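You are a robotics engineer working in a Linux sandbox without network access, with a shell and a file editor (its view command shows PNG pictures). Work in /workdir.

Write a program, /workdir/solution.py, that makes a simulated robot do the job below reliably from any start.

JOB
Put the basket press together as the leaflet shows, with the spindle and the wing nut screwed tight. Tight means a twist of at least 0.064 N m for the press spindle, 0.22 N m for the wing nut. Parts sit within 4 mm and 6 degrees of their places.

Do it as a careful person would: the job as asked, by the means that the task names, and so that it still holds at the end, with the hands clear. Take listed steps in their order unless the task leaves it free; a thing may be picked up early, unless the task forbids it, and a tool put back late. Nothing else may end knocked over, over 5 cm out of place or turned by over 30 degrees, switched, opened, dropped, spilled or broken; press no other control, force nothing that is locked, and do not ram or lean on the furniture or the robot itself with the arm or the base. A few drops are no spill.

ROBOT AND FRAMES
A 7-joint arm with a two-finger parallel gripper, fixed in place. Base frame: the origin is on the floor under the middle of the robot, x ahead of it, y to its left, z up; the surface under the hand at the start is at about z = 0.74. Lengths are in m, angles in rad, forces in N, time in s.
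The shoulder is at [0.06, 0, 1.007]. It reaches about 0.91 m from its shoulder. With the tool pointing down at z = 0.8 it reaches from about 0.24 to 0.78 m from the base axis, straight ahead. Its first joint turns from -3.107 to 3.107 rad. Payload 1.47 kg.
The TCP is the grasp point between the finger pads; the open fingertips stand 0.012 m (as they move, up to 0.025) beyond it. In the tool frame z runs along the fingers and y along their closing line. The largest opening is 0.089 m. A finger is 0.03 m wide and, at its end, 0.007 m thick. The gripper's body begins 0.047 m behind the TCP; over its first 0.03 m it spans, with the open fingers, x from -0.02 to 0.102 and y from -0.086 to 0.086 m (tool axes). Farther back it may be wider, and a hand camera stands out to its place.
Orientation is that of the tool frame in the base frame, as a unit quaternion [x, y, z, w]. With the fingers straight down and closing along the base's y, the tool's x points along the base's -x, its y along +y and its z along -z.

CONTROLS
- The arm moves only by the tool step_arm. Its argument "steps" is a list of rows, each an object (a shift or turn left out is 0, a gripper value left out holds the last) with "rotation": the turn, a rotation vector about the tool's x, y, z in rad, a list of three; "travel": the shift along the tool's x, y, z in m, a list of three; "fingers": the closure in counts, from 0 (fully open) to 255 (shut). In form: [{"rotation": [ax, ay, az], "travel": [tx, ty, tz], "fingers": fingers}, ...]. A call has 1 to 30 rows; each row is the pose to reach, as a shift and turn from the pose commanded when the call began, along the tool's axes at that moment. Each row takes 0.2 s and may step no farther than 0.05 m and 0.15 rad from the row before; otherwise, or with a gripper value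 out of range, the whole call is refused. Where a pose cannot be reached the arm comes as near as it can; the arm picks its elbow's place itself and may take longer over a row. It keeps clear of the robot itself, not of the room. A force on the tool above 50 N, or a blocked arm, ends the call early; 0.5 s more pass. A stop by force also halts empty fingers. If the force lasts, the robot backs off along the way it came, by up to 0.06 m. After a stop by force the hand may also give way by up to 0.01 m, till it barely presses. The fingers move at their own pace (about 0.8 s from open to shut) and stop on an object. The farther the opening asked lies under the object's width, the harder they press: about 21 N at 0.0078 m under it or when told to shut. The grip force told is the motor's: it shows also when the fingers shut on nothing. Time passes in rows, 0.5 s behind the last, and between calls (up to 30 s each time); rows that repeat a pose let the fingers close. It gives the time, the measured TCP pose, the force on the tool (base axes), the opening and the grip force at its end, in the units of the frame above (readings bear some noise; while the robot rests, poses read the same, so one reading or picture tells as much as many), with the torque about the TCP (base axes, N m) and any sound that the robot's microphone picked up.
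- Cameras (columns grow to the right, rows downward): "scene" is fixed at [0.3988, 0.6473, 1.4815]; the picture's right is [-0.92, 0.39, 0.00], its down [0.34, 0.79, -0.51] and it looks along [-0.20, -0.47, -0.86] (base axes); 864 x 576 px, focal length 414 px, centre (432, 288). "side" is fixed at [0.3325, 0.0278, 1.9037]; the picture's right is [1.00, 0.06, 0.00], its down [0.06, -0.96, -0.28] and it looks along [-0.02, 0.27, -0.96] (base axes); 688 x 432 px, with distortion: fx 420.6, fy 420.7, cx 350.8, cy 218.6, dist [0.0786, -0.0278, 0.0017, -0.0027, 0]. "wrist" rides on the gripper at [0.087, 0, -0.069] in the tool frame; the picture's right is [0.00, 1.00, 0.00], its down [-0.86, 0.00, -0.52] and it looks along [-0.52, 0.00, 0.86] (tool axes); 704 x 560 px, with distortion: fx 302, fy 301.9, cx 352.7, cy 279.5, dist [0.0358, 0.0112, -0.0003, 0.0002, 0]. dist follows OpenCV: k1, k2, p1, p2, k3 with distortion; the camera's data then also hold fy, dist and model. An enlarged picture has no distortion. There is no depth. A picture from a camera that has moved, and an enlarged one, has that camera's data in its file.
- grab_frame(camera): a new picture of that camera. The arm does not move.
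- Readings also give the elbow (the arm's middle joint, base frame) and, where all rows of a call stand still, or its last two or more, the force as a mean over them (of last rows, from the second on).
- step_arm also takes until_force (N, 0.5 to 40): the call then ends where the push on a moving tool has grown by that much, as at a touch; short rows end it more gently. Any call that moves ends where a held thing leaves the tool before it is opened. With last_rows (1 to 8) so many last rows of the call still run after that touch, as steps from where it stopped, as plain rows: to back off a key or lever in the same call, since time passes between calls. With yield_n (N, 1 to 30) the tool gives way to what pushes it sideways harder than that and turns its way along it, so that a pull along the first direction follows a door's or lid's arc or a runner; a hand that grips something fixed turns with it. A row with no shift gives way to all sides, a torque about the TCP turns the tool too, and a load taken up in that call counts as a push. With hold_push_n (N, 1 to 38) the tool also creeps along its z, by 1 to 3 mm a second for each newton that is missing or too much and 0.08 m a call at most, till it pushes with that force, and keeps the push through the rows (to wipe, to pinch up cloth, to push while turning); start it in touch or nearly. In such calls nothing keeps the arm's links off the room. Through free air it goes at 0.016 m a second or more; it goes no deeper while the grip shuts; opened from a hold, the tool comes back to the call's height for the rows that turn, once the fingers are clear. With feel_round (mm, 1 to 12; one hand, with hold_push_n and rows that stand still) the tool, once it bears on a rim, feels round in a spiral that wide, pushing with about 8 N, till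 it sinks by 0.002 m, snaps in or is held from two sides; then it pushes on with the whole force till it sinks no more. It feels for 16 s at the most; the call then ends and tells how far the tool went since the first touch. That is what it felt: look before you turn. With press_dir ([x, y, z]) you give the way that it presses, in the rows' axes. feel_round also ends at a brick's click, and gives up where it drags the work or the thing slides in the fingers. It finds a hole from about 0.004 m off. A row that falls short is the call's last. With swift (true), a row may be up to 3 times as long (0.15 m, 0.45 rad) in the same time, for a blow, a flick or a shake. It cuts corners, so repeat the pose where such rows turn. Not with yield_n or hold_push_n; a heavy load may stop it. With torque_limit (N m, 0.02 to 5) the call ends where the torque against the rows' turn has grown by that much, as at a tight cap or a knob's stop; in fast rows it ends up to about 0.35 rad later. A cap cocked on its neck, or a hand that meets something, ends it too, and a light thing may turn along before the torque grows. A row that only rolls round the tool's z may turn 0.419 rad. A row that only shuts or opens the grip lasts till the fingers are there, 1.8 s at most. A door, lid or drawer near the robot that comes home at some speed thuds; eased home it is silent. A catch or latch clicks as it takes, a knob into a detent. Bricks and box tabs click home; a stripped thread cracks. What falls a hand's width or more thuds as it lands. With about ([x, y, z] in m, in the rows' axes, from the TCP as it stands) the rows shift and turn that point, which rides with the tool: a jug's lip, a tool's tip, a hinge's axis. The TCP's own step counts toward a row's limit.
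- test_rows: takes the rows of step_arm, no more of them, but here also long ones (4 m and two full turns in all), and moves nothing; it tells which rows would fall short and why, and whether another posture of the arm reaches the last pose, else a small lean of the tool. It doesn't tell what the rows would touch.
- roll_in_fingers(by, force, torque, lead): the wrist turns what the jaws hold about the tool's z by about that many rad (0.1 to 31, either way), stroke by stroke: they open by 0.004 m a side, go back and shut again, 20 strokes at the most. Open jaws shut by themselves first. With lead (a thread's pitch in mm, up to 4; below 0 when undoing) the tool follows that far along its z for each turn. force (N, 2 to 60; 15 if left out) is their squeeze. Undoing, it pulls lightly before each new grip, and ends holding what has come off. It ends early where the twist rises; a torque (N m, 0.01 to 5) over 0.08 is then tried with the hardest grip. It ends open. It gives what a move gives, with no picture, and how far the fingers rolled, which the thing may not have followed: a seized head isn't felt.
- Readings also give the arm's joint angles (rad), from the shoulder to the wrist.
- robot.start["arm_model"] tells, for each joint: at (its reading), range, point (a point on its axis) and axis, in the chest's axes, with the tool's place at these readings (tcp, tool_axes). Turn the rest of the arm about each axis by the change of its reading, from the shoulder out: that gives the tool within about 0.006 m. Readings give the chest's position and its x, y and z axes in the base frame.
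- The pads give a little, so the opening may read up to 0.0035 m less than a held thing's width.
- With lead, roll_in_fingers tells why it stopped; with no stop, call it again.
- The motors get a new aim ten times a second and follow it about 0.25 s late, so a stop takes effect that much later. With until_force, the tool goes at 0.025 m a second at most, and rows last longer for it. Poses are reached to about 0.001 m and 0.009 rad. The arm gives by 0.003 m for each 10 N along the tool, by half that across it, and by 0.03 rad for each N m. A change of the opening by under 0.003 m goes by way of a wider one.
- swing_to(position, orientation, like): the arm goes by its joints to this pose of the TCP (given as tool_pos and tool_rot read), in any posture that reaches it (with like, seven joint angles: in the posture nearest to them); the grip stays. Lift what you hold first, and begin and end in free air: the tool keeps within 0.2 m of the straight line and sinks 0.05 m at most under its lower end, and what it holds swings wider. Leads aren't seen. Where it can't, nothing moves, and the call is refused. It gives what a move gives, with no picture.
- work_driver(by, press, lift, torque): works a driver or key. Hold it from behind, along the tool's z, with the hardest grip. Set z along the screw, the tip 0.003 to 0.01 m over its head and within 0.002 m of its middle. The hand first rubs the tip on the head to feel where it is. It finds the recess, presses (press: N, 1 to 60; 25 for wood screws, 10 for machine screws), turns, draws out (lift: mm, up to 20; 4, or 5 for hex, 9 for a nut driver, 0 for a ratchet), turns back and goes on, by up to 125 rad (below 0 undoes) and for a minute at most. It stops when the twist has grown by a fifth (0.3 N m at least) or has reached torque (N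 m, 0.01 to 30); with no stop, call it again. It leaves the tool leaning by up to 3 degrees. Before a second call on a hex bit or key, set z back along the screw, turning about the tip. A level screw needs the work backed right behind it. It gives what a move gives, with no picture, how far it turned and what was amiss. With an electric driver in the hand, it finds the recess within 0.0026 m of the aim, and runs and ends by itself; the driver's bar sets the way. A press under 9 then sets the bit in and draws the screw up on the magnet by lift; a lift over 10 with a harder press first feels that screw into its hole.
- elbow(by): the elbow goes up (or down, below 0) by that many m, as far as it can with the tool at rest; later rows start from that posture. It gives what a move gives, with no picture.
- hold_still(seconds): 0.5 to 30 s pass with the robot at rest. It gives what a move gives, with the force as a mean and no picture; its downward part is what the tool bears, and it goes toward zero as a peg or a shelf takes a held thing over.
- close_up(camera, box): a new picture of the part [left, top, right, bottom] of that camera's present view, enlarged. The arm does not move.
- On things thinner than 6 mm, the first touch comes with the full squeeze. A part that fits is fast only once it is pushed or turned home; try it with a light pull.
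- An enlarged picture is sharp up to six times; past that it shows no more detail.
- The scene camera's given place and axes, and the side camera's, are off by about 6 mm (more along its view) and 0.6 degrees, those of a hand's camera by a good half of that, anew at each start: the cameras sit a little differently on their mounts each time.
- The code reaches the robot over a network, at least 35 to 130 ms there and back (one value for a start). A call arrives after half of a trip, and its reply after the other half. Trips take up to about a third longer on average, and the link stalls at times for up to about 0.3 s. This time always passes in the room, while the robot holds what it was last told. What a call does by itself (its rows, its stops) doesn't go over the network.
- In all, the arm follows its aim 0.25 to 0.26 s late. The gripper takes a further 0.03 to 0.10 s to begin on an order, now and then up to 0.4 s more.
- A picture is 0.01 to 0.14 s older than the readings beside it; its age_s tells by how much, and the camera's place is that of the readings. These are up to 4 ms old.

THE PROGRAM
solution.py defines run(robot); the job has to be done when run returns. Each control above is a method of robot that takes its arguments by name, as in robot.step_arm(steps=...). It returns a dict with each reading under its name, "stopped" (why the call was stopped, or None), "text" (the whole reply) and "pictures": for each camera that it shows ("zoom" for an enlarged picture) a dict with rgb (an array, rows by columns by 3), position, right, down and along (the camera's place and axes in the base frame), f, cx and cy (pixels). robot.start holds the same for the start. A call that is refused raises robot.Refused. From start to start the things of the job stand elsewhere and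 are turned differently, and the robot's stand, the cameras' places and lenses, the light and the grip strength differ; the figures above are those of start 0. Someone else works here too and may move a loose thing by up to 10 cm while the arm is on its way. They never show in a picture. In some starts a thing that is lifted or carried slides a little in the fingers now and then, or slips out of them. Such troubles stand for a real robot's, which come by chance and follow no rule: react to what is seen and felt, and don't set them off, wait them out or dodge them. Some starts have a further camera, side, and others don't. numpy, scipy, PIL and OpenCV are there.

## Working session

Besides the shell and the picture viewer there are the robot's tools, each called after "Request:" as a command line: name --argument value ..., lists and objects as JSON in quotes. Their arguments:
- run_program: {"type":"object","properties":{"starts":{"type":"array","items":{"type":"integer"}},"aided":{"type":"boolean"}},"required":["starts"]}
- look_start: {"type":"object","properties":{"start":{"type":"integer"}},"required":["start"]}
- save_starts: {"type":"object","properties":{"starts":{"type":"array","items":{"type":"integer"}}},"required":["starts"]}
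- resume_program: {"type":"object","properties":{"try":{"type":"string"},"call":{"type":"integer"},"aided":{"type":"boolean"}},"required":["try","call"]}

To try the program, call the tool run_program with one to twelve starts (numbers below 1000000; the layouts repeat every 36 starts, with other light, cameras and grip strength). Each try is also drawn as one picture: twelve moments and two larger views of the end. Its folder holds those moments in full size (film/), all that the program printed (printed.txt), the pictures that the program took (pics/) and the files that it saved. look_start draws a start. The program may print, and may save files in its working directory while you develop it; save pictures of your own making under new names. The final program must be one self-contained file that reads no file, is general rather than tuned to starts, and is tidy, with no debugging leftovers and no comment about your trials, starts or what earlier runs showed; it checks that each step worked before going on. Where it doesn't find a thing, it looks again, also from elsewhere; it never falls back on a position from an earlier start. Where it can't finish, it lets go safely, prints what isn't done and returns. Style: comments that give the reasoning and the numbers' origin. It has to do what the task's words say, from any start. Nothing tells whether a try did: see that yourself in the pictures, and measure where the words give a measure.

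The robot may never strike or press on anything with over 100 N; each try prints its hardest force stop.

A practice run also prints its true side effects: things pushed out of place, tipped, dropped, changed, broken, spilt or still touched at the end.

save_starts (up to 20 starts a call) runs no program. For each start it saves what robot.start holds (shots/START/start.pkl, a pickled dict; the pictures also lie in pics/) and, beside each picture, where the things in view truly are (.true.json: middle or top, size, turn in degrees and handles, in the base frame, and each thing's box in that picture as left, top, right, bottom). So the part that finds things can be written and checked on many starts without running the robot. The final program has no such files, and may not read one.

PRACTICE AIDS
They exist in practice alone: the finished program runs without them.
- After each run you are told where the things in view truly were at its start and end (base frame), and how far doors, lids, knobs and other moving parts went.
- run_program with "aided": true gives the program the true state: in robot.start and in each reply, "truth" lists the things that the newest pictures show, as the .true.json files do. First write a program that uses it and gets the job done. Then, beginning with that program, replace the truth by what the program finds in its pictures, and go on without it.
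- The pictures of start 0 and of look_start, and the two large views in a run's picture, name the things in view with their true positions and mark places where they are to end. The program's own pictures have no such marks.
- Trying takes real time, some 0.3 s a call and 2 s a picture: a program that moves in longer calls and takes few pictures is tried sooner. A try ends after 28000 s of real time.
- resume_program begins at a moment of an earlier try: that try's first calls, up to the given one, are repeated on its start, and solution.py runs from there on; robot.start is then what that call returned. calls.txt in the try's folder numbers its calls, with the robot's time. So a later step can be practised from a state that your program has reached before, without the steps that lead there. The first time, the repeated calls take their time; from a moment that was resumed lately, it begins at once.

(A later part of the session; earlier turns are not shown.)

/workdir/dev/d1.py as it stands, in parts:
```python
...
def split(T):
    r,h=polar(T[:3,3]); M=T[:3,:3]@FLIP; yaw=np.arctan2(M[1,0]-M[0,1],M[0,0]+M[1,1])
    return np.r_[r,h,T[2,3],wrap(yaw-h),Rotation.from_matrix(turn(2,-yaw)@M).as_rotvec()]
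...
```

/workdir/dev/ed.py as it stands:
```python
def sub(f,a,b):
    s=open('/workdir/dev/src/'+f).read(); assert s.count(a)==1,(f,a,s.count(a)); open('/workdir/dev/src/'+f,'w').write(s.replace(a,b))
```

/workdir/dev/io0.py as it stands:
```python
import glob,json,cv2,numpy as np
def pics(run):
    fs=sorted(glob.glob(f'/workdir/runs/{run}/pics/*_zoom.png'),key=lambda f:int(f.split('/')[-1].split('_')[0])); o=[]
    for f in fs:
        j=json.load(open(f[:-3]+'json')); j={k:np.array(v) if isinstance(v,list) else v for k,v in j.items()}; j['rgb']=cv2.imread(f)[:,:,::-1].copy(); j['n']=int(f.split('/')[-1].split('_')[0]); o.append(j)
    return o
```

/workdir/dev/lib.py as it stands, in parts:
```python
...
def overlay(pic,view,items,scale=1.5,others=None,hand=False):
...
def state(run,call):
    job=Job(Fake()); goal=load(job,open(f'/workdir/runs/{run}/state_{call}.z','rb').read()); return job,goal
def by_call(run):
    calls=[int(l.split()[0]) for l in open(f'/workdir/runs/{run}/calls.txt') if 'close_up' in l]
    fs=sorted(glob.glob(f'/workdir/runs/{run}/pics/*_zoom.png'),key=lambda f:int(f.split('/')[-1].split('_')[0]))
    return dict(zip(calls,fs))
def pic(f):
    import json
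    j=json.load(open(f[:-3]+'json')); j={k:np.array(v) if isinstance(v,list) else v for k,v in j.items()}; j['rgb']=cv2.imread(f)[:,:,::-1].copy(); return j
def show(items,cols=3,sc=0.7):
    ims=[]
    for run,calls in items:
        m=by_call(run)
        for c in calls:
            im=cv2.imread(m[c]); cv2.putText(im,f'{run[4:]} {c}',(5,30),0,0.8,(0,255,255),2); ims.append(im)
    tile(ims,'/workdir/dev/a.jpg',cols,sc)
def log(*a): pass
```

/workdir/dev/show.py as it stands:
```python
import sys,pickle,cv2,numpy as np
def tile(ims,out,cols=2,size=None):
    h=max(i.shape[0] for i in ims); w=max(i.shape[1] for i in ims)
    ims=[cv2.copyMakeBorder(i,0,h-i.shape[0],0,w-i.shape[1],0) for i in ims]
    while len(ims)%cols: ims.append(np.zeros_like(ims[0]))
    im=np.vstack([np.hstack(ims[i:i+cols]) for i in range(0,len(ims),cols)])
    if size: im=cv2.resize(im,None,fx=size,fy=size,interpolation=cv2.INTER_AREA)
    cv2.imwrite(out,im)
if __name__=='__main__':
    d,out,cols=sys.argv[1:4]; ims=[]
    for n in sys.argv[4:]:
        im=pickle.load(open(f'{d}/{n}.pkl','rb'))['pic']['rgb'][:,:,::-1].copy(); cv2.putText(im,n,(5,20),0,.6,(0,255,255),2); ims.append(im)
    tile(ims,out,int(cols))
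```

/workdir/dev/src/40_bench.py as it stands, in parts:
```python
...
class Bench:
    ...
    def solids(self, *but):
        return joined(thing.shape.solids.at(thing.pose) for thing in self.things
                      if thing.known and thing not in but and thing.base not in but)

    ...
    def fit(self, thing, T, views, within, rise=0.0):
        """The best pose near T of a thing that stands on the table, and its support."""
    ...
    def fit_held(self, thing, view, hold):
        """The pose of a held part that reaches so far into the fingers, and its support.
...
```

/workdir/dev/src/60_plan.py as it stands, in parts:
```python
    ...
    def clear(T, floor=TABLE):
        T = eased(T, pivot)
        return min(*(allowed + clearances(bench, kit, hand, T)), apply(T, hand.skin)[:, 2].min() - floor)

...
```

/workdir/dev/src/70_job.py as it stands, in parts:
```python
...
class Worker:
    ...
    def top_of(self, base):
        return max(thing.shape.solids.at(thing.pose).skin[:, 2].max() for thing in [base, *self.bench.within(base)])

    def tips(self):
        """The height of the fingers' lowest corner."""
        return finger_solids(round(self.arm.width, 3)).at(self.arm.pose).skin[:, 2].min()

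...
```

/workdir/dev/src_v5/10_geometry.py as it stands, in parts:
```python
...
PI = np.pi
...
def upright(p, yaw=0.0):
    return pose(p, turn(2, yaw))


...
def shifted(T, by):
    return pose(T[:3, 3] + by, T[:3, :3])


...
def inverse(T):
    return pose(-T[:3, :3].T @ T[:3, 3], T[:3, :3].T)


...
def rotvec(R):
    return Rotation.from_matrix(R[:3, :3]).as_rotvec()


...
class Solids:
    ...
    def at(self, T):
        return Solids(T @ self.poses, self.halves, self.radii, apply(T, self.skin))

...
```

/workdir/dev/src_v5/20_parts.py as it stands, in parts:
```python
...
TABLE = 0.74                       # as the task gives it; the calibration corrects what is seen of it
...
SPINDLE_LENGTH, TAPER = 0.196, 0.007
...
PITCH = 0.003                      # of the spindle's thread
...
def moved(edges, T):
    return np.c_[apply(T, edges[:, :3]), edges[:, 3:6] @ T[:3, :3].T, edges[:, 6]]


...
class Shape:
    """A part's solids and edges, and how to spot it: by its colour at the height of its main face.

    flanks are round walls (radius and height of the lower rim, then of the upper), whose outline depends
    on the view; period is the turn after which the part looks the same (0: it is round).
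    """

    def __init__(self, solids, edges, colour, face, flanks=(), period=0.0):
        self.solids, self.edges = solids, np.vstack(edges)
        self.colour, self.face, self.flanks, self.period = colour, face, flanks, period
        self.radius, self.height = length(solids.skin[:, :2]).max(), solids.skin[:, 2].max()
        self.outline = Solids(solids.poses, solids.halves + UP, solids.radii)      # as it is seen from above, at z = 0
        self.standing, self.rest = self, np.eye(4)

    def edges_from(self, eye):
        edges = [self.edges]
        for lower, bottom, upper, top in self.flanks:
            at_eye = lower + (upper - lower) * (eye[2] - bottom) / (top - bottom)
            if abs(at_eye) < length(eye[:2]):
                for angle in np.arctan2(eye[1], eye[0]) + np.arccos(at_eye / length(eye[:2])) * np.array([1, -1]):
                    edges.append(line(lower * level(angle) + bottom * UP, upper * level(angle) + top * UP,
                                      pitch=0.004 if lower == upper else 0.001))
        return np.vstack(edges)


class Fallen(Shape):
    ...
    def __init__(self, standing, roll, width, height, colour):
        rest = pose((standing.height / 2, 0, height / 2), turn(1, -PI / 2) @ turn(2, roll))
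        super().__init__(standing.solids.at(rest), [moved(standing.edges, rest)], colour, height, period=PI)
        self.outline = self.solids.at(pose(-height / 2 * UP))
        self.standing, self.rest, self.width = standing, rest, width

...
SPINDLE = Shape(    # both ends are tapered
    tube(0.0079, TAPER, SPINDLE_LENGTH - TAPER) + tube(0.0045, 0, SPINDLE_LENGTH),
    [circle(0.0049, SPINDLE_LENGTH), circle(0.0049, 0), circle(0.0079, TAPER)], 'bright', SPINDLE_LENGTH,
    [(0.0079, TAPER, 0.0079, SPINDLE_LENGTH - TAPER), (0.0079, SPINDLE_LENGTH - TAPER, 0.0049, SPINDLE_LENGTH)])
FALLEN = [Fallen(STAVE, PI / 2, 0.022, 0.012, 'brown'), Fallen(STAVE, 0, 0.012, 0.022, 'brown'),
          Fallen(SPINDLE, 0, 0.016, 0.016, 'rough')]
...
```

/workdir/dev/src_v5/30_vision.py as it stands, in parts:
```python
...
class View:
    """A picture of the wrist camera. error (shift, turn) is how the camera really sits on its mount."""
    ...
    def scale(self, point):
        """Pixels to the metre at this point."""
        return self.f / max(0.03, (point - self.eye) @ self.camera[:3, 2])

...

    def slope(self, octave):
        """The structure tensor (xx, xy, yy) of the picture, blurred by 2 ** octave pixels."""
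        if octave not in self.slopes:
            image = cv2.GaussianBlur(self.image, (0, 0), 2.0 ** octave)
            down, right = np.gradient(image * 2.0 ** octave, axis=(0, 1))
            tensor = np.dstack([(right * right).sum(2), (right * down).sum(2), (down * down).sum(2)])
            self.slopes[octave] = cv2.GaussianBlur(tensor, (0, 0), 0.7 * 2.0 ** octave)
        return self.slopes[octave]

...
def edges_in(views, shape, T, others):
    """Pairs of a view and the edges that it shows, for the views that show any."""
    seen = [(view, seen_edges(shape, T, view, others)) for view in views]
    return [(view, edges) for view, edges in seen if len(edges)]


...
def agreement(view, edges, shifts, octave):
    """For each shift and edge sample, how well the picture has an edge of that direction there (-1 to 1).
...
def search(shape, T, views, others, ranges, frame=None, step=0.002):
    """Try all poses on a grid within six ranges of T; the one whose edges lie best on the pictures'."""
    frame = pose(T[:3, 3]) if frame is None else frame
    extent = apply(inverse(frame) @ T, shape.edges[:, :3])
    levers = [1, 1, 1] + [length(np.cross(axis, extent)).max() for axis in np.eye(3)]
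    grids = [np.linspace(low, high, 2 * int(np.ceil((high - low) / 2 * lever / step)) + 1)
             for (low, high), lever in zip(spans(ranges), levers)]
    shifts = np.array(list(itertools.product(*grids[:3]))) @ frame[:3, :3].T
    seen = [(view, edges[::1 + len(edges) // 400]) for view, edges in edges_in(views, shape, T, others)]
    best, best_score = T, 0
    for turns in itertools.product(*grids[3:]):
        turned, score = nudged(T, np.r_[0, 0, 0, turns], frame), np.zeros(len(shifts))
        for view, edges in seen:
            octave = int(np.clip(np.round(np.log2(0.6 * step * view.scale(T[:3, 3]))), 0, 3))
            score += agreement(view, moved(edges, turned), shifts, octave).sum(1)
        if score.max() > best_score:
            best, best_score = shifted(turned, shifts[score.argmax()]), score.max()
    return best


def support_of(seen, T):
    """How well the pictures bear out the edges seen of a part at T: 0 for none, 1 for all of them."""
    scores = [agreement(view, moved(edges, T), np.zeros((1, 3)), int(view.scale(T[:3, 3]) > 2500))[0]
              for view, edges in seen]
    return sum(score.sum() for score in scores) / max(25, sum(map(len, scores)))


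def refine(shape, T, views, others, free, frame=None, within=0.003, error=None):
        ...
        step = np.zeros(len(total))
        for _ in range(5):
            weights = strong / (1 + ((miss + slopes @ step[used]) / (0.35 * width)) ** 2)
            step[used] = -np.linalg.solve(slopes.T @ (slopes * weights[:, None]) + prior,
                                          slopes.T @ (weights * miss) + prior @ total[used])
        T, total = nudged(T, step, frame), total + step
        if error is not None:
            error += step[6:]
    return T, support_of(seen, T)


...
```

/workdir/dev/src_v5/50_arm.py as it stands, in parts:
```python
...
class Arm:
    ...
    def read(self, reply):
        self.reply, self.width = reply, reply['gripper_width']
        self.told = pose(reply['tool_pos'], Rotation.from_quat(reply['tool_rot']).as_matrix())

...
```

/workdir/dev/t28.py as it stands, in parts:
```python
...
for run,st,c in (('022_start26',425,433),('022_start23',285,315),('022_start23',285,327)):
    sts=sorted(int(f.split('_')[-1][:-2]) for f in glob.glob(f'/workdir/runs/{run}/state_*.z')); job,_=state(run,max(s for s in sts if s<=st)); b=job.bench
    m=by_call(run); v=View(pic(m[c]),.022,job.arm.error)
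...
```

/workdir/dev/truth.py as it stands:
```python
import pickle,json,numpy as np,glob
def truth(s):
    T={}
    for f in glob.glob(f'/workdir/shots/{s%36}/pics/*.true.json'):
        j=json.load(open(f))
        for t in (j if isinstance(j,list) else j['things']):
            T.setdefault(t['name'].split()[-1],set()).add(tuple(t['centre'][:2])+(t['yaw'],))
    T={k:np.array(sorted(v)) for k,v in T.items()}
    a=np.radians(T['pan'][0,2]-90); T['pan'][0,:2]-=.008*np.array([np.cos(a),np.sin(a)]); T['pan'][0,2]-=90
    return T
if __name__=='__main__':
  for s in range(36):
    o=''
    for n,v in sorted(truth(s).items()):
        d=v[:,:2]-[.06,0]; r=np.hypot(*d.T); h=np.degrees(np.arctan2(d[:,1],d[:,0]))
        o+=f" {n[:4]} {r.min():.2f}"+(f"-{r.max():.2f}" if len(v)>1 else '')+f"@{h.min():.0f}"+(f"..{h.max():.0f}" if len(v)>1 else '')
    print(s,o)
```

```bash
cd /workdir && awk '/step the spindle/{f=1} f' runs/024_start31/log.txt | grep -v "way\|track pan\|cand" | cut -c1-190 | sed -n 36,50p;  awk '/step the spindle/{f=1} f' runs/024_start26/log.txt | grep -v "way\|track pan\|cand" | cut -c1-190 | sed -n 16,40p
```

```text
[412 711] found spindle [0.748 0.19  0.74 ] 1.42 0.02
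[412 711] MISHAP the spindle the spindle has moved 29.50 [0.696 0.177 1.14 ] [-0.5, 0.3, 0.4]
[412 711] == mishap q [ 0.3  0.2  0.   1.5 -0.   0.9  0. ]
[415 714] == step the spindle q [ 0.3  0.3  0.   1.3 -0.   1.   0. ]
[415 714] take spindle [0.748 0.19  0.74 ] pick [ 0.71   0.256  0.77   1.16  -0.    -0.78  -0.   ] place [ 0.68  -0.208  0.852 -1.618 -0.     0.791  0.   ] stand
[418 718] track spindle 0.49 [-5.3 -0.5] -0.00
[420 722] found spindle [0.748 0.19  0.74 ] 1.41 0.02
[420 722] MISHAP the spindle the spindle has moved 29.50 [0.697 0.175 1.141] [0.3, -0.3, 0.8]
[420 722] == mishap q [ 0.3  0.2  0.   1.4 -0.   0.9  0. ]
[423 725] == step the spindle q [ 0.3  0.3  0.   1.3 -0.   1.   0. ]
[423 725] take spindle [0.748 0.19  0.74 ] pick [ 0.71   0.256  0.77   1.156  0.    -0.78   0.   ] place [ 0.68  -0.208  0.852 -1.618 -0.     0.791  0.   ] stand
[426 730] track spindle 0.52 [-5. -1.] 0.00
[431 737] gripped 16.00 [ 0.298 -0.766  0.244] [-0.6, 0.0, -0.7] 27.90
[435 746] in hand spindle 0.47 [20.7  0.4 19.9] [  0.5 -16.1  -0.1] 16.00
[435 746] MISHAP the spindle the spindle doesn't sit in the fingers as it was taken 16.00 [ 0.725 -0.141  0.924] [0.4, -0.2, -2.7]
[370 634] measure spindle 0.62 [ 1.1 -0.7 20.4] [0.151 0.213 0.999]
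[370 634] NOT SEATED
[372 635] track spindle 0.44 [0.3 4.9] -0.01
[372 635] measure spindle 0.39 [-0.096  0.17   1.446] [ 1.554  0.859 -0.123]
[372 635] NOT SEATED
[374 639] track spindle 0.56 [ 3.8 -1.7] 0.03
[374 639] measure spindle 0.48 [-0.453 -0.551 -2.134] [ 0.065 -0.08  -0.479]
[374 639] NOT SEATED
[376 643] found spindle [0.407 0.528 0.74 ] 2.10 0.02
[376 643] == step the spindle q [ 0.8  0.1  0.2  1.6 -0.   0.9  0. ]
[376 643] take spindle [0.407 0.528 0.74 ] pick [ 0.629  0.977  0.771  1.121  0.    -0.65   0.   ] place [ 0.702 -0.31   0.85  -1.925 -0.     0.921  0.   ] stand
[379 650] track spindle 0.54 [-0.8 -6.5] 0.04
[384 658] gripped 16.30 [ 1.113  0.601 -0.899] [0.0, -0.5, -0.1] 28.00
[388 668] in hand spindle 0.40 [-3.9 -0.2 -2.9] [-0.141 -0.699  0.222] 15.30
[388 668] MISHAP the spindle the spindle doesn't sit in the fingers as it was taken 15.30 [ 0.728 -0.213  0.92 ] [0.3, 0.5, -2.8]
[388 668] == mishap q [-0.3  0.8 -0.4  1.2  1.3  1.4  1.2]
[391 670] == step the spindle q [-0.3  0.8 -0.5  1.2  1.3  1.4  1.2]
[393 671] in hand spindle 0.44 [10.9  0.1  7.8] [  0.1 -13.3   0. ] 15.30
[393 671] MISHAP the spindle the spindle doesn't sit in the fingers as it was taken 15.30 [ 0.73  -0.214  0.921] [-0.1, -0.3, -2.2]
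[393 671] == mishap q [-0.3  0.9 -0.5  1.2  1.3  1.4  1.2]
[396 673] == step the spindle q [-0.3  0.8 -0.5  1.2  1.3  1.4  1.2]
[398 675] in hand spindle 0.41 [-4.  -0.3 -3. ] [-0.161 -0.667  0.268] 15.30
[398 675] MISHAP the spindle the spindle doesn't sit in the fingers as it was taken 15.30 [ 0.728 -0.213  0.921] [0.0, 0.7, -2.0]
[398 675] == mishap q [-0.3  0.9 -0.5  1.2  1.3  1.4  1.2]
[401 677] == step the spindle q [-0.3  0.8 -0.5  1.2  1.3  1.4  1.2]
```

```bash
cd /workdir/dev && cat > t30.py <<'E'
from lib import *
show([('024_start31',[371,374,435]),('024_start26',[354,362,370,379,388]),('024_start19',[391]),('024_start3',[523]),('024_start12',[339]),('024_start3',[332])],cols=4,sc=0.6)
E
python3 t30.py
```

```text
(no output)
```

View /workdir/dev/a.jpg

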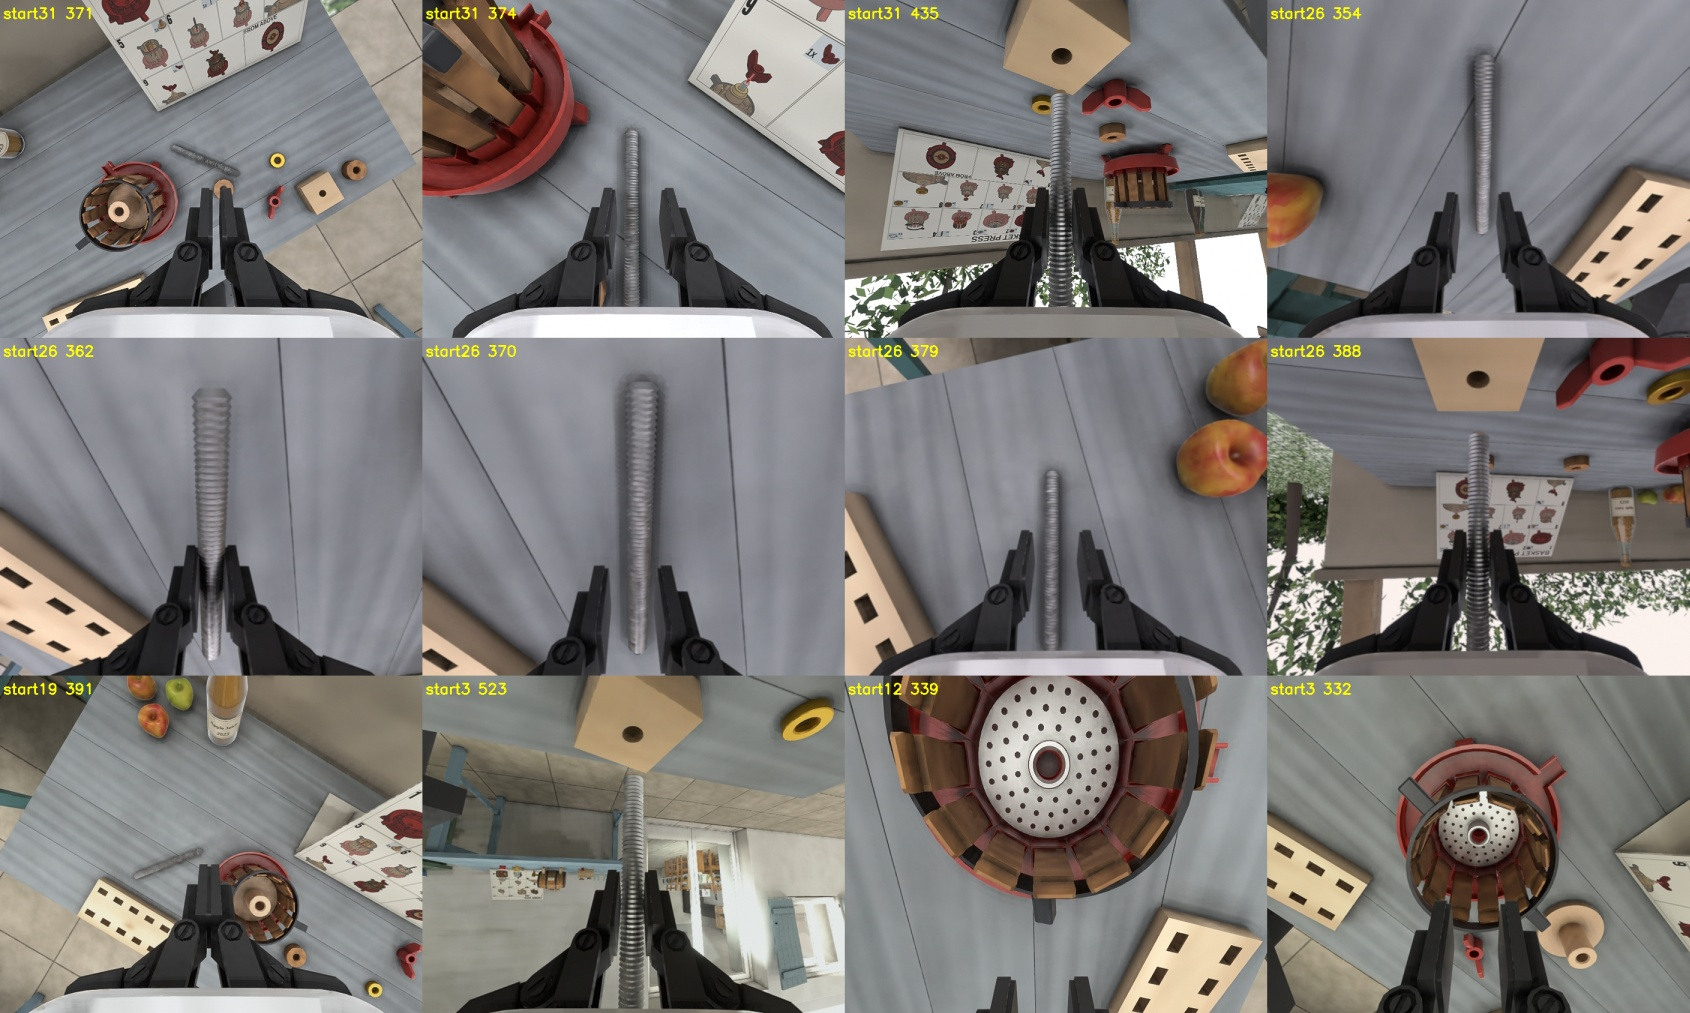

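```bash
cd /workdir/dev && cat > t32.py <<'E'
from lib import *
import re
FS=FALLEN[2]
def prev_state(run,c):
    return max(k for k in (int(f.split('_')[-1][:-2]) for f in glob.glob(f'/workdir/runs/{run}/state_*.z')) if k<=c)
def sup(seen,T,sig):
    sc=[agreement(v,moved(e,T),np.zeros((1,3)),int(np.clip(np.round(np.log2(sig*v.scale(T[:3,3]))),0,3)))[0] for v,e in seen]
    return sum(s.sum() for s in sc)/max(25,sum(map(len,sc)))
for run in ['024_start31','024_start26','024_start19','024_start3','023_start23','023_start5','023_start12','023_start26']:
    m=by_call(run); L=open(f'/workdir/runs/{run}/log.txt').read().split('\n')
    k0=[i for i,l in enumerate(L) if 'MISHAP the spindle' in l][0]; n=0; done=set()
    for l in L[k0:]:
        a=re.match(r'\[(\d+) \d+\] cand 0.02 (\S+) (\S+) \[(.*)\] (\S+)',l)
        t=re.match(r'\[(\d+) \d+\] track spindle (\S+)',l)
        if a:
            c=int(a[1]); n+=1
            if n>7: continue
            job,_=state(run,prev_state(run,c)); b=job.bench; b.spindle.shape=FS
            v=View(pic(m[c]),0.0,job.arm.error)
            T,s=b.fit(b.spindle,upright((*map(float,a[4].split()),TABLE),float(a[5])),[v],0.004)
            seen=edges_in([v],FS,T,b.solids(b.spindle))
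            print(run,c,'cand',a[2],a[3],T[:2,3].round(3),[round(float(sup(seen,T,x)),2) for x in (0.0004,0.0012,0.002,0.003)])
        if t and len(done)<3:
            c=int(t[1]); done.add(c)
            job,_=state(run,prev_state(run,c)); b=job.bench
            if b.spindle.shape is not FS: continue
            v=View(pic(m[c]),0.03,job.arm.error)
            T,s=b.fit(b.spindle,b.spindle.pose,[v],0.005)
            seen=edges_in([v],FS,T,b.solids(b.spindle))
            print(run,c,'   TRACK',t[2],T[:2,3].round(3),int(v.scale(T[:3,3])),[round(float(sup(seen,T,x)),2) for x in (0.0004,0.0012,0.002,0.003)])
E
time python3 t32.py
```

```text
024_start31 371 cand 0.75 0.54 [0.748 0.189] [0.55, 0.55, 0.55, 0.54]
024_start31 371 cand 0.47 0.33 [0.759 0.252] [0.33, 0.33, 0.33, 0.26]
024_start31 374    TRACK 0.48 [0.743 0.19 ] 1504 [0.48, 0.63, 0.66, 0.66]
024_start31 376 cand 0.79 0.46 [0.743 0.189] [0.45, 0.45, 0.45, 0.52]
024_start31 376 cand 0.37 0.38 [0.405 0.111] [0.0, 0.0, 0.0, 0.0]
024_start31 378 cand 0.71 0.47 [0.747 0.19 ] [0.47, 0.47, 0.47, 0.43]
024_start31 378 cand 0.41 0.31 [0.62 0.77] [0.39, 0.39, 0.39, 0.39]
024_start31 380 cand 0.63 0.55 [0.744 0.189] [0.7, 0.7, 0.7, 0.65]
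024_start31 386    TRACK 0.47 [0.743 0.19 ] 1506 [0.47, 0.63, 0.67, 0.67]
024_start31 394    TRACK 0.47 [0.742 0.191] 1516 [0.46, 0.67, 0.72, 0.72]
024_start26 351 cand 0.58 0.60 [0.484 0.484] [0.6, 0.6, 0.6, 0.61]
024_start26 354    TRACK 0.54 [0.484 0.481] 1600 [0.54, 0.65, 0.66, 0.66]
024_start26 370    TRACK 0.37 [ 0.4   -0.001] 8386 [0.0, 0.0, 0.0, 0.0]
024_start26 372    TRACK 0.44 [ 0.4   -0.001] 3686 [0.0, 0.0, 0.0, 0.0]
024_start26 376 cand 0.66 0.56 [0.41  0.523] [0.6, 0.6, 0.6, 0.6]
024_start26 376 cand 0.47 0.30 [0.731 0.618] [0.32, 0.32, 0.32, 0.34]
024_start19 391 cand 0.58 0.48 [0.551 0.42 ] [0.47, 0.47, 0.47, 0.55]
024_start19 393 cand 0.62 0.43 [0.55  0.425] [0.38, 0.38, 0.38, 0.36]
024_start19 395 cand 0.55 0.47 [0.552 0.422] [0.55, 0.55, 0.55, 0.55]
024_start19 395 cand 0.34 0.32 [0.507 0.456] [0.37, 0.37, 0.37, 0.34]
024_start19 397 cand 0.52 0.50 [0.546 0.431] [0.43, 0.43, 0.43, 0.47]
024_start19 397 cand 0.35 0.34 [0.917 0.537] [0.0, 0.0, 0.0, 0.0]
024_start19 397 cand 0.33 0.42 [0.943 0.149] [0.0, 0.0, 0.0, 0.0]
024_start3 508 cand 0.45 0.37 [0.707 0.64 ] [0.4, 0.4, 0.4, 0.4]
024_start3 510 cand 0.48 0.45 [0.254 0.517] [0.52, 0.52, 0.52, 0.51]
024_start3 510 cand 0.45 0.34 [0.704 0.642] [0.3, 0.3, 0.3, 0.29]
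024_start3 512 cand 0.38 0.50 [0.251 0.515] [0.5, 0.5, 0.5, 0.49]
024_start3 515    TRACK 0.56 [0.251 0.518] 1549 [0.56, 0.69, 0.68, 0.68]
023_start23 414 cand 0.49 0.33 [ 0.899 -0.031] [0.33, 0.33, 0.33, 0.32]
023_start23 414 cand 0.48 0.54 [0.61  0.091] [0.45, 0.45, 0.45, 0.52]
023_start23 417    TRACK 0.47 [0.609 0.103] 1529 [0.47, 0.5, 0.5, 0.5]
023_start23 419 cand 0.59 0.37 [0.604 0.115] [0.39, 0.39, 0.39, 0.39]
023_start23 419 cand 0.52 0.33 [ 0.899 -0.05 ] [0.39, 0.39, 0.39, 0.4]
023_start23 419 cand 0.48 0.45 [0.601 0.159] [0.46, 0.46, 0.46, 0.42]
023_start23 421 cand 0.57 0.54 [0.6   0.141] [0.53, 0.53, 0.53, 0.53]
023_start23 421 cand 0.36 0.36 [0.594 0.187] [0.39, 0.39, 0.39, 0.39]
023_start23 429    TRACK 0.47 [0.604 0.144] 1570 [0.48, 0.58, 0.58, 0.58]
023_start23 437    TRACK 0.52 [0.602 0.145] 1569 [0.53, 0.6, 0.6, 0.6]
023_start5 432 cand 0.57 0.57 [0.379 0.554] [0.57, 0.57, 0.57, 0.55]
023_start5 432 cand 0.47 0.30 [0.436 0.558] [0.32, 0.32, 0.32, 0.33]
023_start5 432 cand 0.44 0.32 [0.84  0.392] [0.38, 0.38, 0.38, 0.35]
023_start5 435    TRACK 0.55 [0.375 0.55 ] 1558 [0.55, 0.7, 0.74, 0.74]
023_start12 429 cand 0.71 0.61 [0.325 0.648] [0.6, 0.6, 0.6, 0.64]
023_start12 429 cand 0.52 0.30 [0.379 0.628] [0.32, 0.32, 0.32, 0.31]
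023_start12 432    TRACK 0.67 [0.322 0.646] 1987 [0.67, 0.77, 0.82, 0.75]
023_start12 477 cand 0.64 0.38 [ 0.896 -0.129] [0.43, 0.43, 0.43, 0.5]
023_start12 477 cand 0.43 0.64 [ 0.844 -0.126] [0.64, 0.64, 0.64, 0.69]
023_start12 479 cand 0.59 0.52 [ 0.88  -0.135] [0.48, 0.48, 0.48, 0.53]
023_start12 479 cand 0.35 0.56 [ 0.83  -0.139] [0.67, 0.67, 0.67, 0.69]
023_start12 479 cand 0.33 0.33 [0.366 0.076] [0.0, 0.0, 0.0, 0.0]
023_start26 406 cand 0.58 0.50 [0.469 0.571] [0.52, 0.52, 0.52, 0.47]
023_start26 409    TRACK 0.55 [0.472 0.573] 1697 [0.55, 0.67, 0.7, 0.7]
real	0m5.104s
user	0m5.061s
sys	0m0.196s
```

```bash
cd /workdir/dev && python3 - <<'E'
from ed import sub
sub('20_parts.py','''    on the view; period is the turn after which the part looks the same (0: it is round).
    """

    def __init__(self, solids, edges, colour, face, flanks=(), period=0.0):
        self.solids, self.edges = solids, np.vstack(edges)
        self.colour, self.face, self.flanks, self.period = colour, face, flanks, period''','''    on the view; period is the turn after which the part looks the same (0: it is round); blur is what it
    takes to make its outline smooth.
    """

    def __init__(self, solids, edges, colour, face, flanks=(), period=0.0, blur=0.0005):
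        self.solids, self.edges = solids, np.vstack(edges)
        self.colour, self.face, self.flanks, self.period, self.blur = colour, face, flanks, period, blur''')
sub('20_parts.py','''        super().__init__(standing.solids.at(rest), [moved(standing.edges, rest)], colour, height, period=PI)
''','''        super().__init__(standing.solids.at(rest), [moved(standing.edges, rest)], colour, height, (), PI, standing.blur)
''')
sub('20_parts.py','''    [(0.0079, TAPER, 0.0079, SPINDLE_LENGTH - TAPER), (0.0079, SPINDLE_LENGTH - TAPER, 0.0049, SPINDLE_LENGTH)])''',
'''    [(0.0079, TAPER, 0.0079, SPINDLE_LENGTH - TAPER), (0.0079, SPINDLE_LENGTH - TAPER, 0.0049, SPINDLE_LENGTH)],
    blur=PITCH / 2)''')
sub('30_vision.py','''    def slope(self, octave):''','''    def octave(self, point, blur):
        """The octave of blur that comes nearest to so many metres at this point."""
        return int(np.clip(np.round(np.log2(blur * self.scale(point))), 0, 3))

    def slope(self, octave):''')
sub('30_vision.py','''            octave = int(np.clip(np.round(np.log2(0.6 * step * view.scale(T[:3, 3]))), 0, 3))
            score += agreement(view, moved(edges, turned), shifts, octave).sum(1)''','''            score += agreement(view, moved(edges, turned), shifts, view.octave(T[:3, 3], 0.6 * step)).sum(1)''')
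sub('30_vision.py','''def support_of(seen, T):''','''def support_of(shape, T, seen):''')
sub('30_vision.py','''np.zeros((1, 3)), int(view.scale(T[:3, 3]) > 2500))[0]''','''np.zeros((1, 3)), view.octave(T[:3, 3], shape.blur))[0]''')
sub('30_vision.py','''    return T, support_of(seen, T)''','''    return T, support_of(shape, T, seen)''')
E
cat > t33.py <<'E'
from lib import *
import re,lib
def states(run): return sorted(int(f.split('_')[-1][:-2]) for f in glob.glob(f'/workdir/runs/{run}/state_*.z'))
def likeliest(fits,gain):
    print('     ',[(round(float(s),2),(1000*(inverse(V.tool)@T@inverse(S))[:3,3]).round(0).tolist(),round(float(np.degrees(rotvec(inverse(V.tool)@T@inverse(S))[1])),1)) for T,s in fits])
    return fits[np.argmax([support - k * gain for k, (_, support) in enumerate(fits)])]
lib.likeliest=likeliest
ims=[]
for run,c,st in [('024_start31',435,435),('024_start31',440,435),('024_start26',388,388),('024_start26',393,388),('024_start3',523,0),('023_start23',464,0),('023_start5',444,0),('023_start23',491,0),('021_start44',0,0),('021_start57',0,0),('021_start62',0,0)]:
    if not c: c=[int(re.match(r'\[(\d+)',l)[1]) for l in open(f'/workdir/runs/{run}/log.txt') if 'in hand spindle' in l][0]
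    st=st or min(k for k in states(run) if k>c)
    job,_=state(run,st); m=by_call(run); b=job.bench
    V=View(pic(m[c]),0.016,job.arm.error); job.arm.told=shifted(V.tool,-job.arm.bias); job.arm.width=0.016
    S=b.spindle.seat
    print(run,c,st, int(V.scale((V.tool@S)[:3,3])))
    T,s=b.fit_held(b.spindle,V,job.top_of(b.spindle)-job.tips())
    if len(ims)<6: ims.append(overlay(pic(m[c]),V,[(SPINDLE,V.tool@S)],1.5)[:,330:730])
tile(ims,'a.jpg',6,0.7)
E
python3 t33.py
```

```text
024_start31 435 435 2032
      [(0.47, [-1.0, 0.0, -0.0], -0.5), (0.47, [29.0, 0.0, 29.0], 0.3), (0.53, [21.0, 0.0, 20.0], -16.1)]
024_start31 440 435 2032
      [(0.46, [-0.0, 0.0, -0.0], -0.6), (0.46, [-1.0, 0.0, -1.0], -0.2), (0.53, [23.0, 0.0, 22.0], -17.4)]
024_start26 388 388 2205
      [(0.4, [1.0, -0.0, 0.0], 0.1), (0.45, [-4.0, -0.0, -3.0], -0.6), (0.5, [15.0, 0.0, 12.0], -18.0)]
024_start26 393 388 2205
      [(0.44, [-0.0, -0.0, -0.0], -1.3), (0.46, [-4.0, -0.0, -3.0], -0.9), (0.49, [15.0, 0.0, 11.0], -17.8)]
024_start3 523 527 2067
      [(0.61, [0.0, 0.0, 0.0], -0.2), (0.61, [0.0, 0.0, 0.0], -0.1), (0.61, [-2.0, -0.0, -2.0], 1.6)]
023_start23 464 468 2159
      [(0.52, [-0.0, -0.0, 0.0], 0.1), (0.52, [-3.0, -0.0, -3.0], -0.1), (0.62, [18.0, 0.0, 18.0], -16.3)]
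023_start5 444 450 1907
      [(0.66, [0.0, 0.0, 0.0], -0.3), (0.67, [0.0, 0.0, 0.0], -0.3), (0.73, [21.0, -0.0, 25.0], -14.6)]
023_start23 491 497 1539
      [(0.66, [0.0, -0.0, -0.0], -0.3), (0.66, [0.0, -0.0, -0.0], -0.3), (0.7, [1.0, -0.0, -0.0], -1.1)]
021_start44 321 325 1476
      [(0.59, [-0.0, 0.0, 0.0], 0.0), (0.59, [-0.0, 0.0, 0.0], 0.0), (0.61, [-0.0, 0.0, -0.0], -0.9)]
021_start57 330 334 1535
      [(0.69, [-0.0, -0.0, 0.0], 0.1), (0.69, [-0.0, -0.0, 0.0], 0.0), (0.7, [0.0, -0.0, 19.0], -2.3)]
021_start62 331 335 1533
      [(0.66, [0.0, -0.0, -0.0], -0.0), (0.66, [0.0, -0.0, -0.0], -0.0), (0.7, [-0.0, -0.0, 5.0], -5.5)]
```

View /workdir/dev/a.jpg

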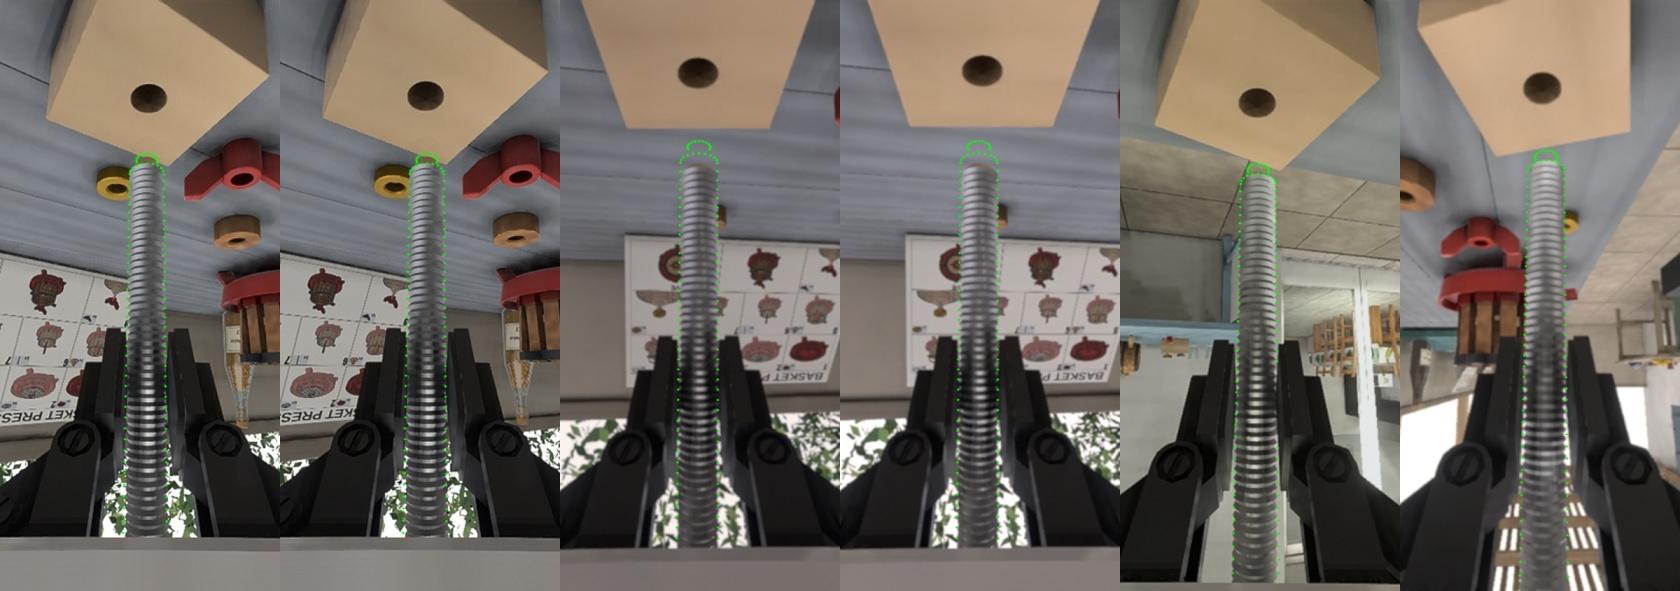

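```bash
cd /workdir/dev && cat > t34.py <<'E'
from lib import *
import re,lib
def states(run): return sorted(int(f.split('_')[-1][:-2]) for f in glob.glob(f'/workdir/runs/{run}/state_*.z'))
out=[]
def likeliest(fits,gain):
    out.append([round(float(s),2) for T,s in fits]+[int(1000*(inverse(V.tool)@fits[2][0]@inverse(S))[2,3]),int(np.degrees(rotvec(inverse(V.tool)@fits[2][0]@inverse(S))[1]))])
    return fits[0]
lib.likeliest=likeliest
for run,c,st in [('024_start31',435,435),('024_start26',388,388),('024_start3',523,0),('023_start23',464,0),('023_start5',444,0),('023_start23',491,0)]+[(f'021_start{k}',0,0) for k in (44,57,62,39,45,95)]:
    if not c: c=[int(re.match(r'\[(\d+)',l)[1]) for l in open(f'/workdir/runs/{run}/log.txt') if 'in hand spindle' in l][0]
    st=st or min(k for k in states(run) if k>c)
    job,_=state(run,st); m=by_call(run); b=job.bench
    V=View(pic(m[c]),0.016,job.arm.error); job.arm.told=shifted(V.tool,-job.arm.bias); job.arm.width=0.016
    S=b.spindle.seat
    for blur in (0.0005,0.0015):
        out.clear()
        for r in (0.0079,0.0075,0.0071):
            SPINDLE.blur=blur; SPINDLE.flanks[0]=(r,TAPER,r,SPINDLE_LENGTH-TAPER)
            b.fit_held(b.spindle,V,job.top_of(b.spindle)-job.tips())
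        print(run,blur,*out)
E
python3 t34.py
```

```text
024_start31 0.0005 [0.32, 0.42, 0.47, 19, -16] [0.27, 0.4, 0.49, 23, -17] [0.26, 0.53, 0.46, 55, -15]
024_start31 0.0015 [0.47, 0.47, 0.53, 19, -16] [0.47, 0.61, 0.48, 23, -17] [0.2, 0.56, 0.24, 55, -15]
024_start26 0.0005 [0.29, 0.39, 0.4, 11, -18] [0.27, 0.38, 0.36, 4, -9] [-0.01, 0.1, 0.46, 44, -14]
024_start26 0.0015 [0.4, 0.45, 0.5, 11, -18] [0.41, 0.47, 0.47, 4, -9] [0.07, 0.18, 0.27, 44, -14]
024_start3 0.0005 [0.54, 0.54, 0.58, -1, 1] [0.5, 0.49, 0.53, -2, 2] [0.46, 0.54, 0.62, 53, -15]
024_start3 0.0015 [0.61, 0.61, 0.61, -1, 1] [0.61, 0.61, 0.61, -2, 2] [0.16, 0.52, 0.48, 53, -15]
023_start23 0.0005 [0.48, 0.47, 0.56, 17, -16] [0.47, 0.42, 0.52, 17, -15] [0.26, 0.43, 0.53, 55, -13]
023_start23 0.0015 [0.52, 0.52, 0.62, 17, -16] [0.55, 0.56, 0.61, 17, -15] [0.23, 0.47, 0.45, 55, -13]
023_start5 0.0005 [0.62, 0.63, 0.66, 24, -14] [0.59, 0.73, 0.68, 27, -16] [0.39, 0.43, 0.4, 68, -17]
023_start5 0.0015 [0.66, 0.67, 0.73, 24, -14] [0.66, 0.85, 0.73, 27, -16] [0.19, 0.42, 0.25, 68, -17]
023_start23 0.0005 [0.69, 0.69, 0.73, 0, -1] [0.41, 0.42, 0.49, 10, 15] [0.41, 0.42, 0.49, 10, 15]
023_start23 0.0015 [0.66, 0.66, 0.7, 0, -1] [0.35, 0.35, 0.48, 10, 15] [0.35, 0.35, 0.48, 10, 15]
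021_start44 0.0005 [0.67, 0.67, 0.66, 0, 0] [0.59, 0.58, 0.68, 13, 4] [0.6, 0.6, 0.68, 13, 4]
021_start44 0.0015 [0.59, 0.59, 0.61, 0, 0] [0.47, 0.47, 0.64, 13, 4] [0.48, 0.48, 0.64, 13, 4]
021_start57 0.0005 [0.74, 0.74, 0.7, 19, -2] [0.67, 0.67, 0.64, 16, 4] [0.7, 0.7, 0.64, 16, 4]
021_start57 0.0015 [0.69, 0.69, 0.7, 19, -2] [0.57, 0.57, 0.67, 16, 4] [0.6, 0.6, 0.67, 16, 4]
021_start62 0.0005 [0.71, 0.71, 0.64, 4, -5] [0.68, 0.68, 0.6, 2, 4] [0.68, 0.68, 0.6, 2, 4]
021_start62 0.0015 [0.66, 0.66, 0.7, 4, -5] [0.53, 0.53, 0.65, 2, 4] [0.53, 0.53, 0.65, 2, 4]
021_start39 0.0005 [0.66, 0.66, 0.6, 10, -6] [0.48, 0.48, 0.63, 13, 4] [0.51, 0.51, 0.63, 13, 4]
021_start39 0.0015 [0.59, 0.59, 0.65, 10, -6] [0.36, 0.36, 0.59, 13, 4] [0.39, 0.39, 0.59, 13, 4]
021_start45 0.0005 [0.64, 0.64, 0.61, 15, -1] [0.62, 0.62, 0.66, 13, 4] [0.62, 0.62, 0.66, 13, 4]
021_start45 0.0015 [0.61, 0.61, 0.61, 15, -1] [0.49, 0.49, 0.62, 13, 4] [0.49, 0.49, 0.62, 13, 4]
021_start95 0.0005 [0.74, 0.74, 0.67, 11, -4] [0.56, 0.57, 0.61, 0, 5] [0.56, 0.57, 0.62, 0, 5]
021_start95 0.0015 [0.7, 0.69, 0.73, 11, -4] [0.47, 0.47, 0.62, 0, 5] [0.47, 0.47, 0.63, 0, 5]
```

```bash
cd /workdir && grep -h -B1 -A4 "NOT SEATED" runs/017_*/log.txt runs/021_*/log.txt runs/018_*/log.txt | grep -v "track\|way" | cut -c1-150 | head -60; grep -h "measure hoop" runs/02[013]_*/log.txt | sort -k5 | head -4; grep -h "end hoop" runs/02[0134]_*/log.txt | sort -k5 | head -30 | cut -c1-100
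```

```text
[51 90] measure drain disc 0.89 [ 0.5  0.8 -8.8] [-0.728  0.794  0.022]
[51 90] NOT SEATED
[51 90] == step the staves q [ 0.8  0.4 -0.2  2.1  0.2  0.  -0.1]
[51 90] == fit stave q [ 0.8  0.4 -0.2  2.1  0.2  0.  -0.1]
--
[409 806] measure washer 0.98 [ 0.7 -0.7 -4.1] [0.066 0.182 0.   ]
[409 806] NOT SEATED
[410 808] swing from [ 1.546  0.157 -1.101  2.269 -0.897 -0.188  0.951] [ 1.574 -0.244 -0.897  2.032 -0.649  0.414  0.553]
[411 811] swung to [ 0.63   0.213 -0.024  1.096  0.005  1.834 -0.003] None
[413 814] measure washer 0.94 [ 0.627 -1.223 -1.852] [-0.119  0.145  0.003]
--
[36 64] measure drain disc 0.88 [-1.332  1.227 -3.088] [ 0.255 -0.088  0.105]
[36 64] NOT SEATED
[38 68] measure drain disc 0.89 [-2.583  1.005 -2.683] [-0.216 -0.6   -0.018]
[38 68] NOT SEATED
[39 70] == step the drain disc q [ 1.8 -0.3 -2.3  1.8 -0.2  1.  -0.9]
[39 70] take drain disc [ 0.487 -0.3    0.782] pick [ 0.522 -0.612  0.812  0.087  0.002 -0.011 -0.   ] place [ 0.525 -0.611  0.815  0.086  0.     0.  
[45 79] gripped 27.70 [ 0.67  -0.088  0.76 ] [0.5, 0.3, 2.3] 27.60
--
[390 657] measure spindle 0.42 [-0.362 -0.315 -0.353] [ 0.103 -0.128 -0.002]
[390 657] NOT SEATED
[392 660] measure spindle -0.04 [ 0.038 -0.018  0.001] [ 0.044 -0.009 -0.002]
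[392 660] NOT SEATED
[394 664] measure spindle 0.27 [-0.174 -0.068  0.393] [-0.287 -0.064  0.   ]
[394 664] NOT SEATED
[398 670] found spindle [0.379 0.09  0.74 ]
[398 670] == step the spindle q [ 0.8 -0.4 -0.5  2.1 -0.3  0.9  0.2]
[398 670] take spindle [0.379 0.09  0.74 ] pick [ 0.331  0.275  0.905 -0.013  0.     0.    -0.   ] place [ 0.635  0.602  0.945 -0.123  0.     0.    -0
--
[55 103] measure drain disc 0.90 [-2.358  0.135 -2.836] [ 0.089 -0.273  0.012]
[55 103] NOT SEATED
[57 106] measure drain disc 0.91 [-1.983 -0.947 -2.872] [ 0.019  0.096 -0.011]
[57 106] NOT SEATED
[57 106] == step the drain disc q [ 0.6  0.6  0.1  1.2  0.   1.2 -1. ]
[57 106] take drain disc [0.564 0.381 0.782] pick [ 0.632  0.647  0.812  0.091  0.001  0.001 -0.   ] place [0.634 0.647 0.815 0.092 0.    0.    0.   ]
[62 115] gripped 27.10 [-0.256  0.661  1.755] [-0.8, -0.7, 4.0] 27.50
--
[303 504] measure hoop 0.70 [-0.4 -0.9 -5. ] [-0.452 -0.242 -0.922]
[303 504] NOT SEATED
[305 509] measure hoop 0.61 [1.1 0.  9. ] [ 2.068  0.438 -0.703]
[305 509] NOT SEATED
[305 509] == step the hoop q [-0.1  0.2 -0.3  1.6  0.1  1.3 -1.1]
[305 509] take hoop [ 0.528 -0.231  0.888] pick [ 0.561 -0.603  0.912 -1.031 -0.01   0.036  0.   ] place [ 0.561 -0.602  0.906 -1.02   0.     0.    -0
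[313 522] gripped 13.80 [-0.181  1.421  2.221] [-0.8, -0.5, 4.3] 24.70
[364 609] measure hoop 0.69 [ 0.512 -0.5   -2.142] [ 0.75  -0.962 -1.39 ]
[301 513] measure hoop 0.86 [ 1.334  0.313 -2.384] [-0.803  1.544 -0.667]
[276 492] measure hoop 0.87 [ 1.285 -0.135 -2.643] [-1.489  1.321 -0.135]
[362 604] measure hoop 0.87 [0.528 0.968 0.604] [ 1.6 -4.5 -1.6]
[840 1494] end hoop 0.21 [ 0.757 -0.087 -1.415] [-0.436 -0.422 -0.301]
[557 1020] end hoop 0.77 [-0.31   0.412 -0.009] [-0.67   0.096 -0.438]
[566 1024] end hoop 0.77 [-0.333  1.054 -0.78 ] [0.256 0.313 0.452]
[592 1084] end hoop 0.78 [-0.364  0.195 -0.277] [-0.13  -0.105  0.122]
[578 1021] end hoop 0.79 [ 0.684 -0.335  0.046] [-0.043 -0.258  0.283]
[568 1027] end hoop 0.79 [0.349 0.211 0.178] [ 0.136  0.034 -0.206]
[752 1285] end hoop 0.79 [0.629 0.539 0.231] [-0.102 -0.083  0.561]
[609 1088] end hoop 0.80 [ 0.361 -0.298  0.462] [-0.086 -0.32   0.117]
[571 1073] end hoop 0.80 [ 0.671 -0.146  0.224] [-0.025 -0.261  0.097]
[584 1081] end hoop 0.80 [-0.142  0.579  0.238] [ 0.215 -0.169 -0.027]
[570 1048] end hoop 0.80 [-0.207  0.882 -0.212] [0.285 0.203 0.131]
[582 1022] end hoop 0.81 [ 0.039 -0.244  0.401] [-0.355 -0.149  0.131]
[587 1021] end hoop 0.81 [ 0.065  0.806 -0.817] [-0.002  0.526 -0.101]
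[580 1086] end hoop 0.81 [ 1.104  0.278 -0.161] [-0.341  0.083  0.353]
[562 1001] end hoop 0.81 [-0.501  0.878 -0.27 ] [ 0.056  0.196 -0.127]
[568 1068] end hoop 0.81 [-0.525 -0.341  0.157] [-0.052 -0.168  0.025]
[582 1032] end hoop 0.81 [0.168 0.666 0.303] [-0.371  0.123  0.214]
[593 1048] end hoop 0.81 [0.315 0.292 0.155] [-0.108 -0.015 -0.121]
[576 1097] end hoop 0.81 [0.715 0.424 0.06 ] [ 0.046  0.068 -0.147]
[720 1297] end hoop 0.82 [ 0.794 -0.126  0.313] [-0.162 -0.275  0.136]
[615 1125] end hoop 0.82 [-0.552  0.249 -0.381] [-0.005 -0.168  0.281]
[603 1064] end hoop 0.82 [1.991 0.053 0.173] [ 0.017  0.143 -0.096]
[579 1061] end hoop 0.83 [ 0.506  0.271 -0.185] [ 0.121  0.192 -0.317]
[564 1053] end hoop 0.83 [0.25  0.501 0.59 ] [-0.173  0.013  0.295]
```

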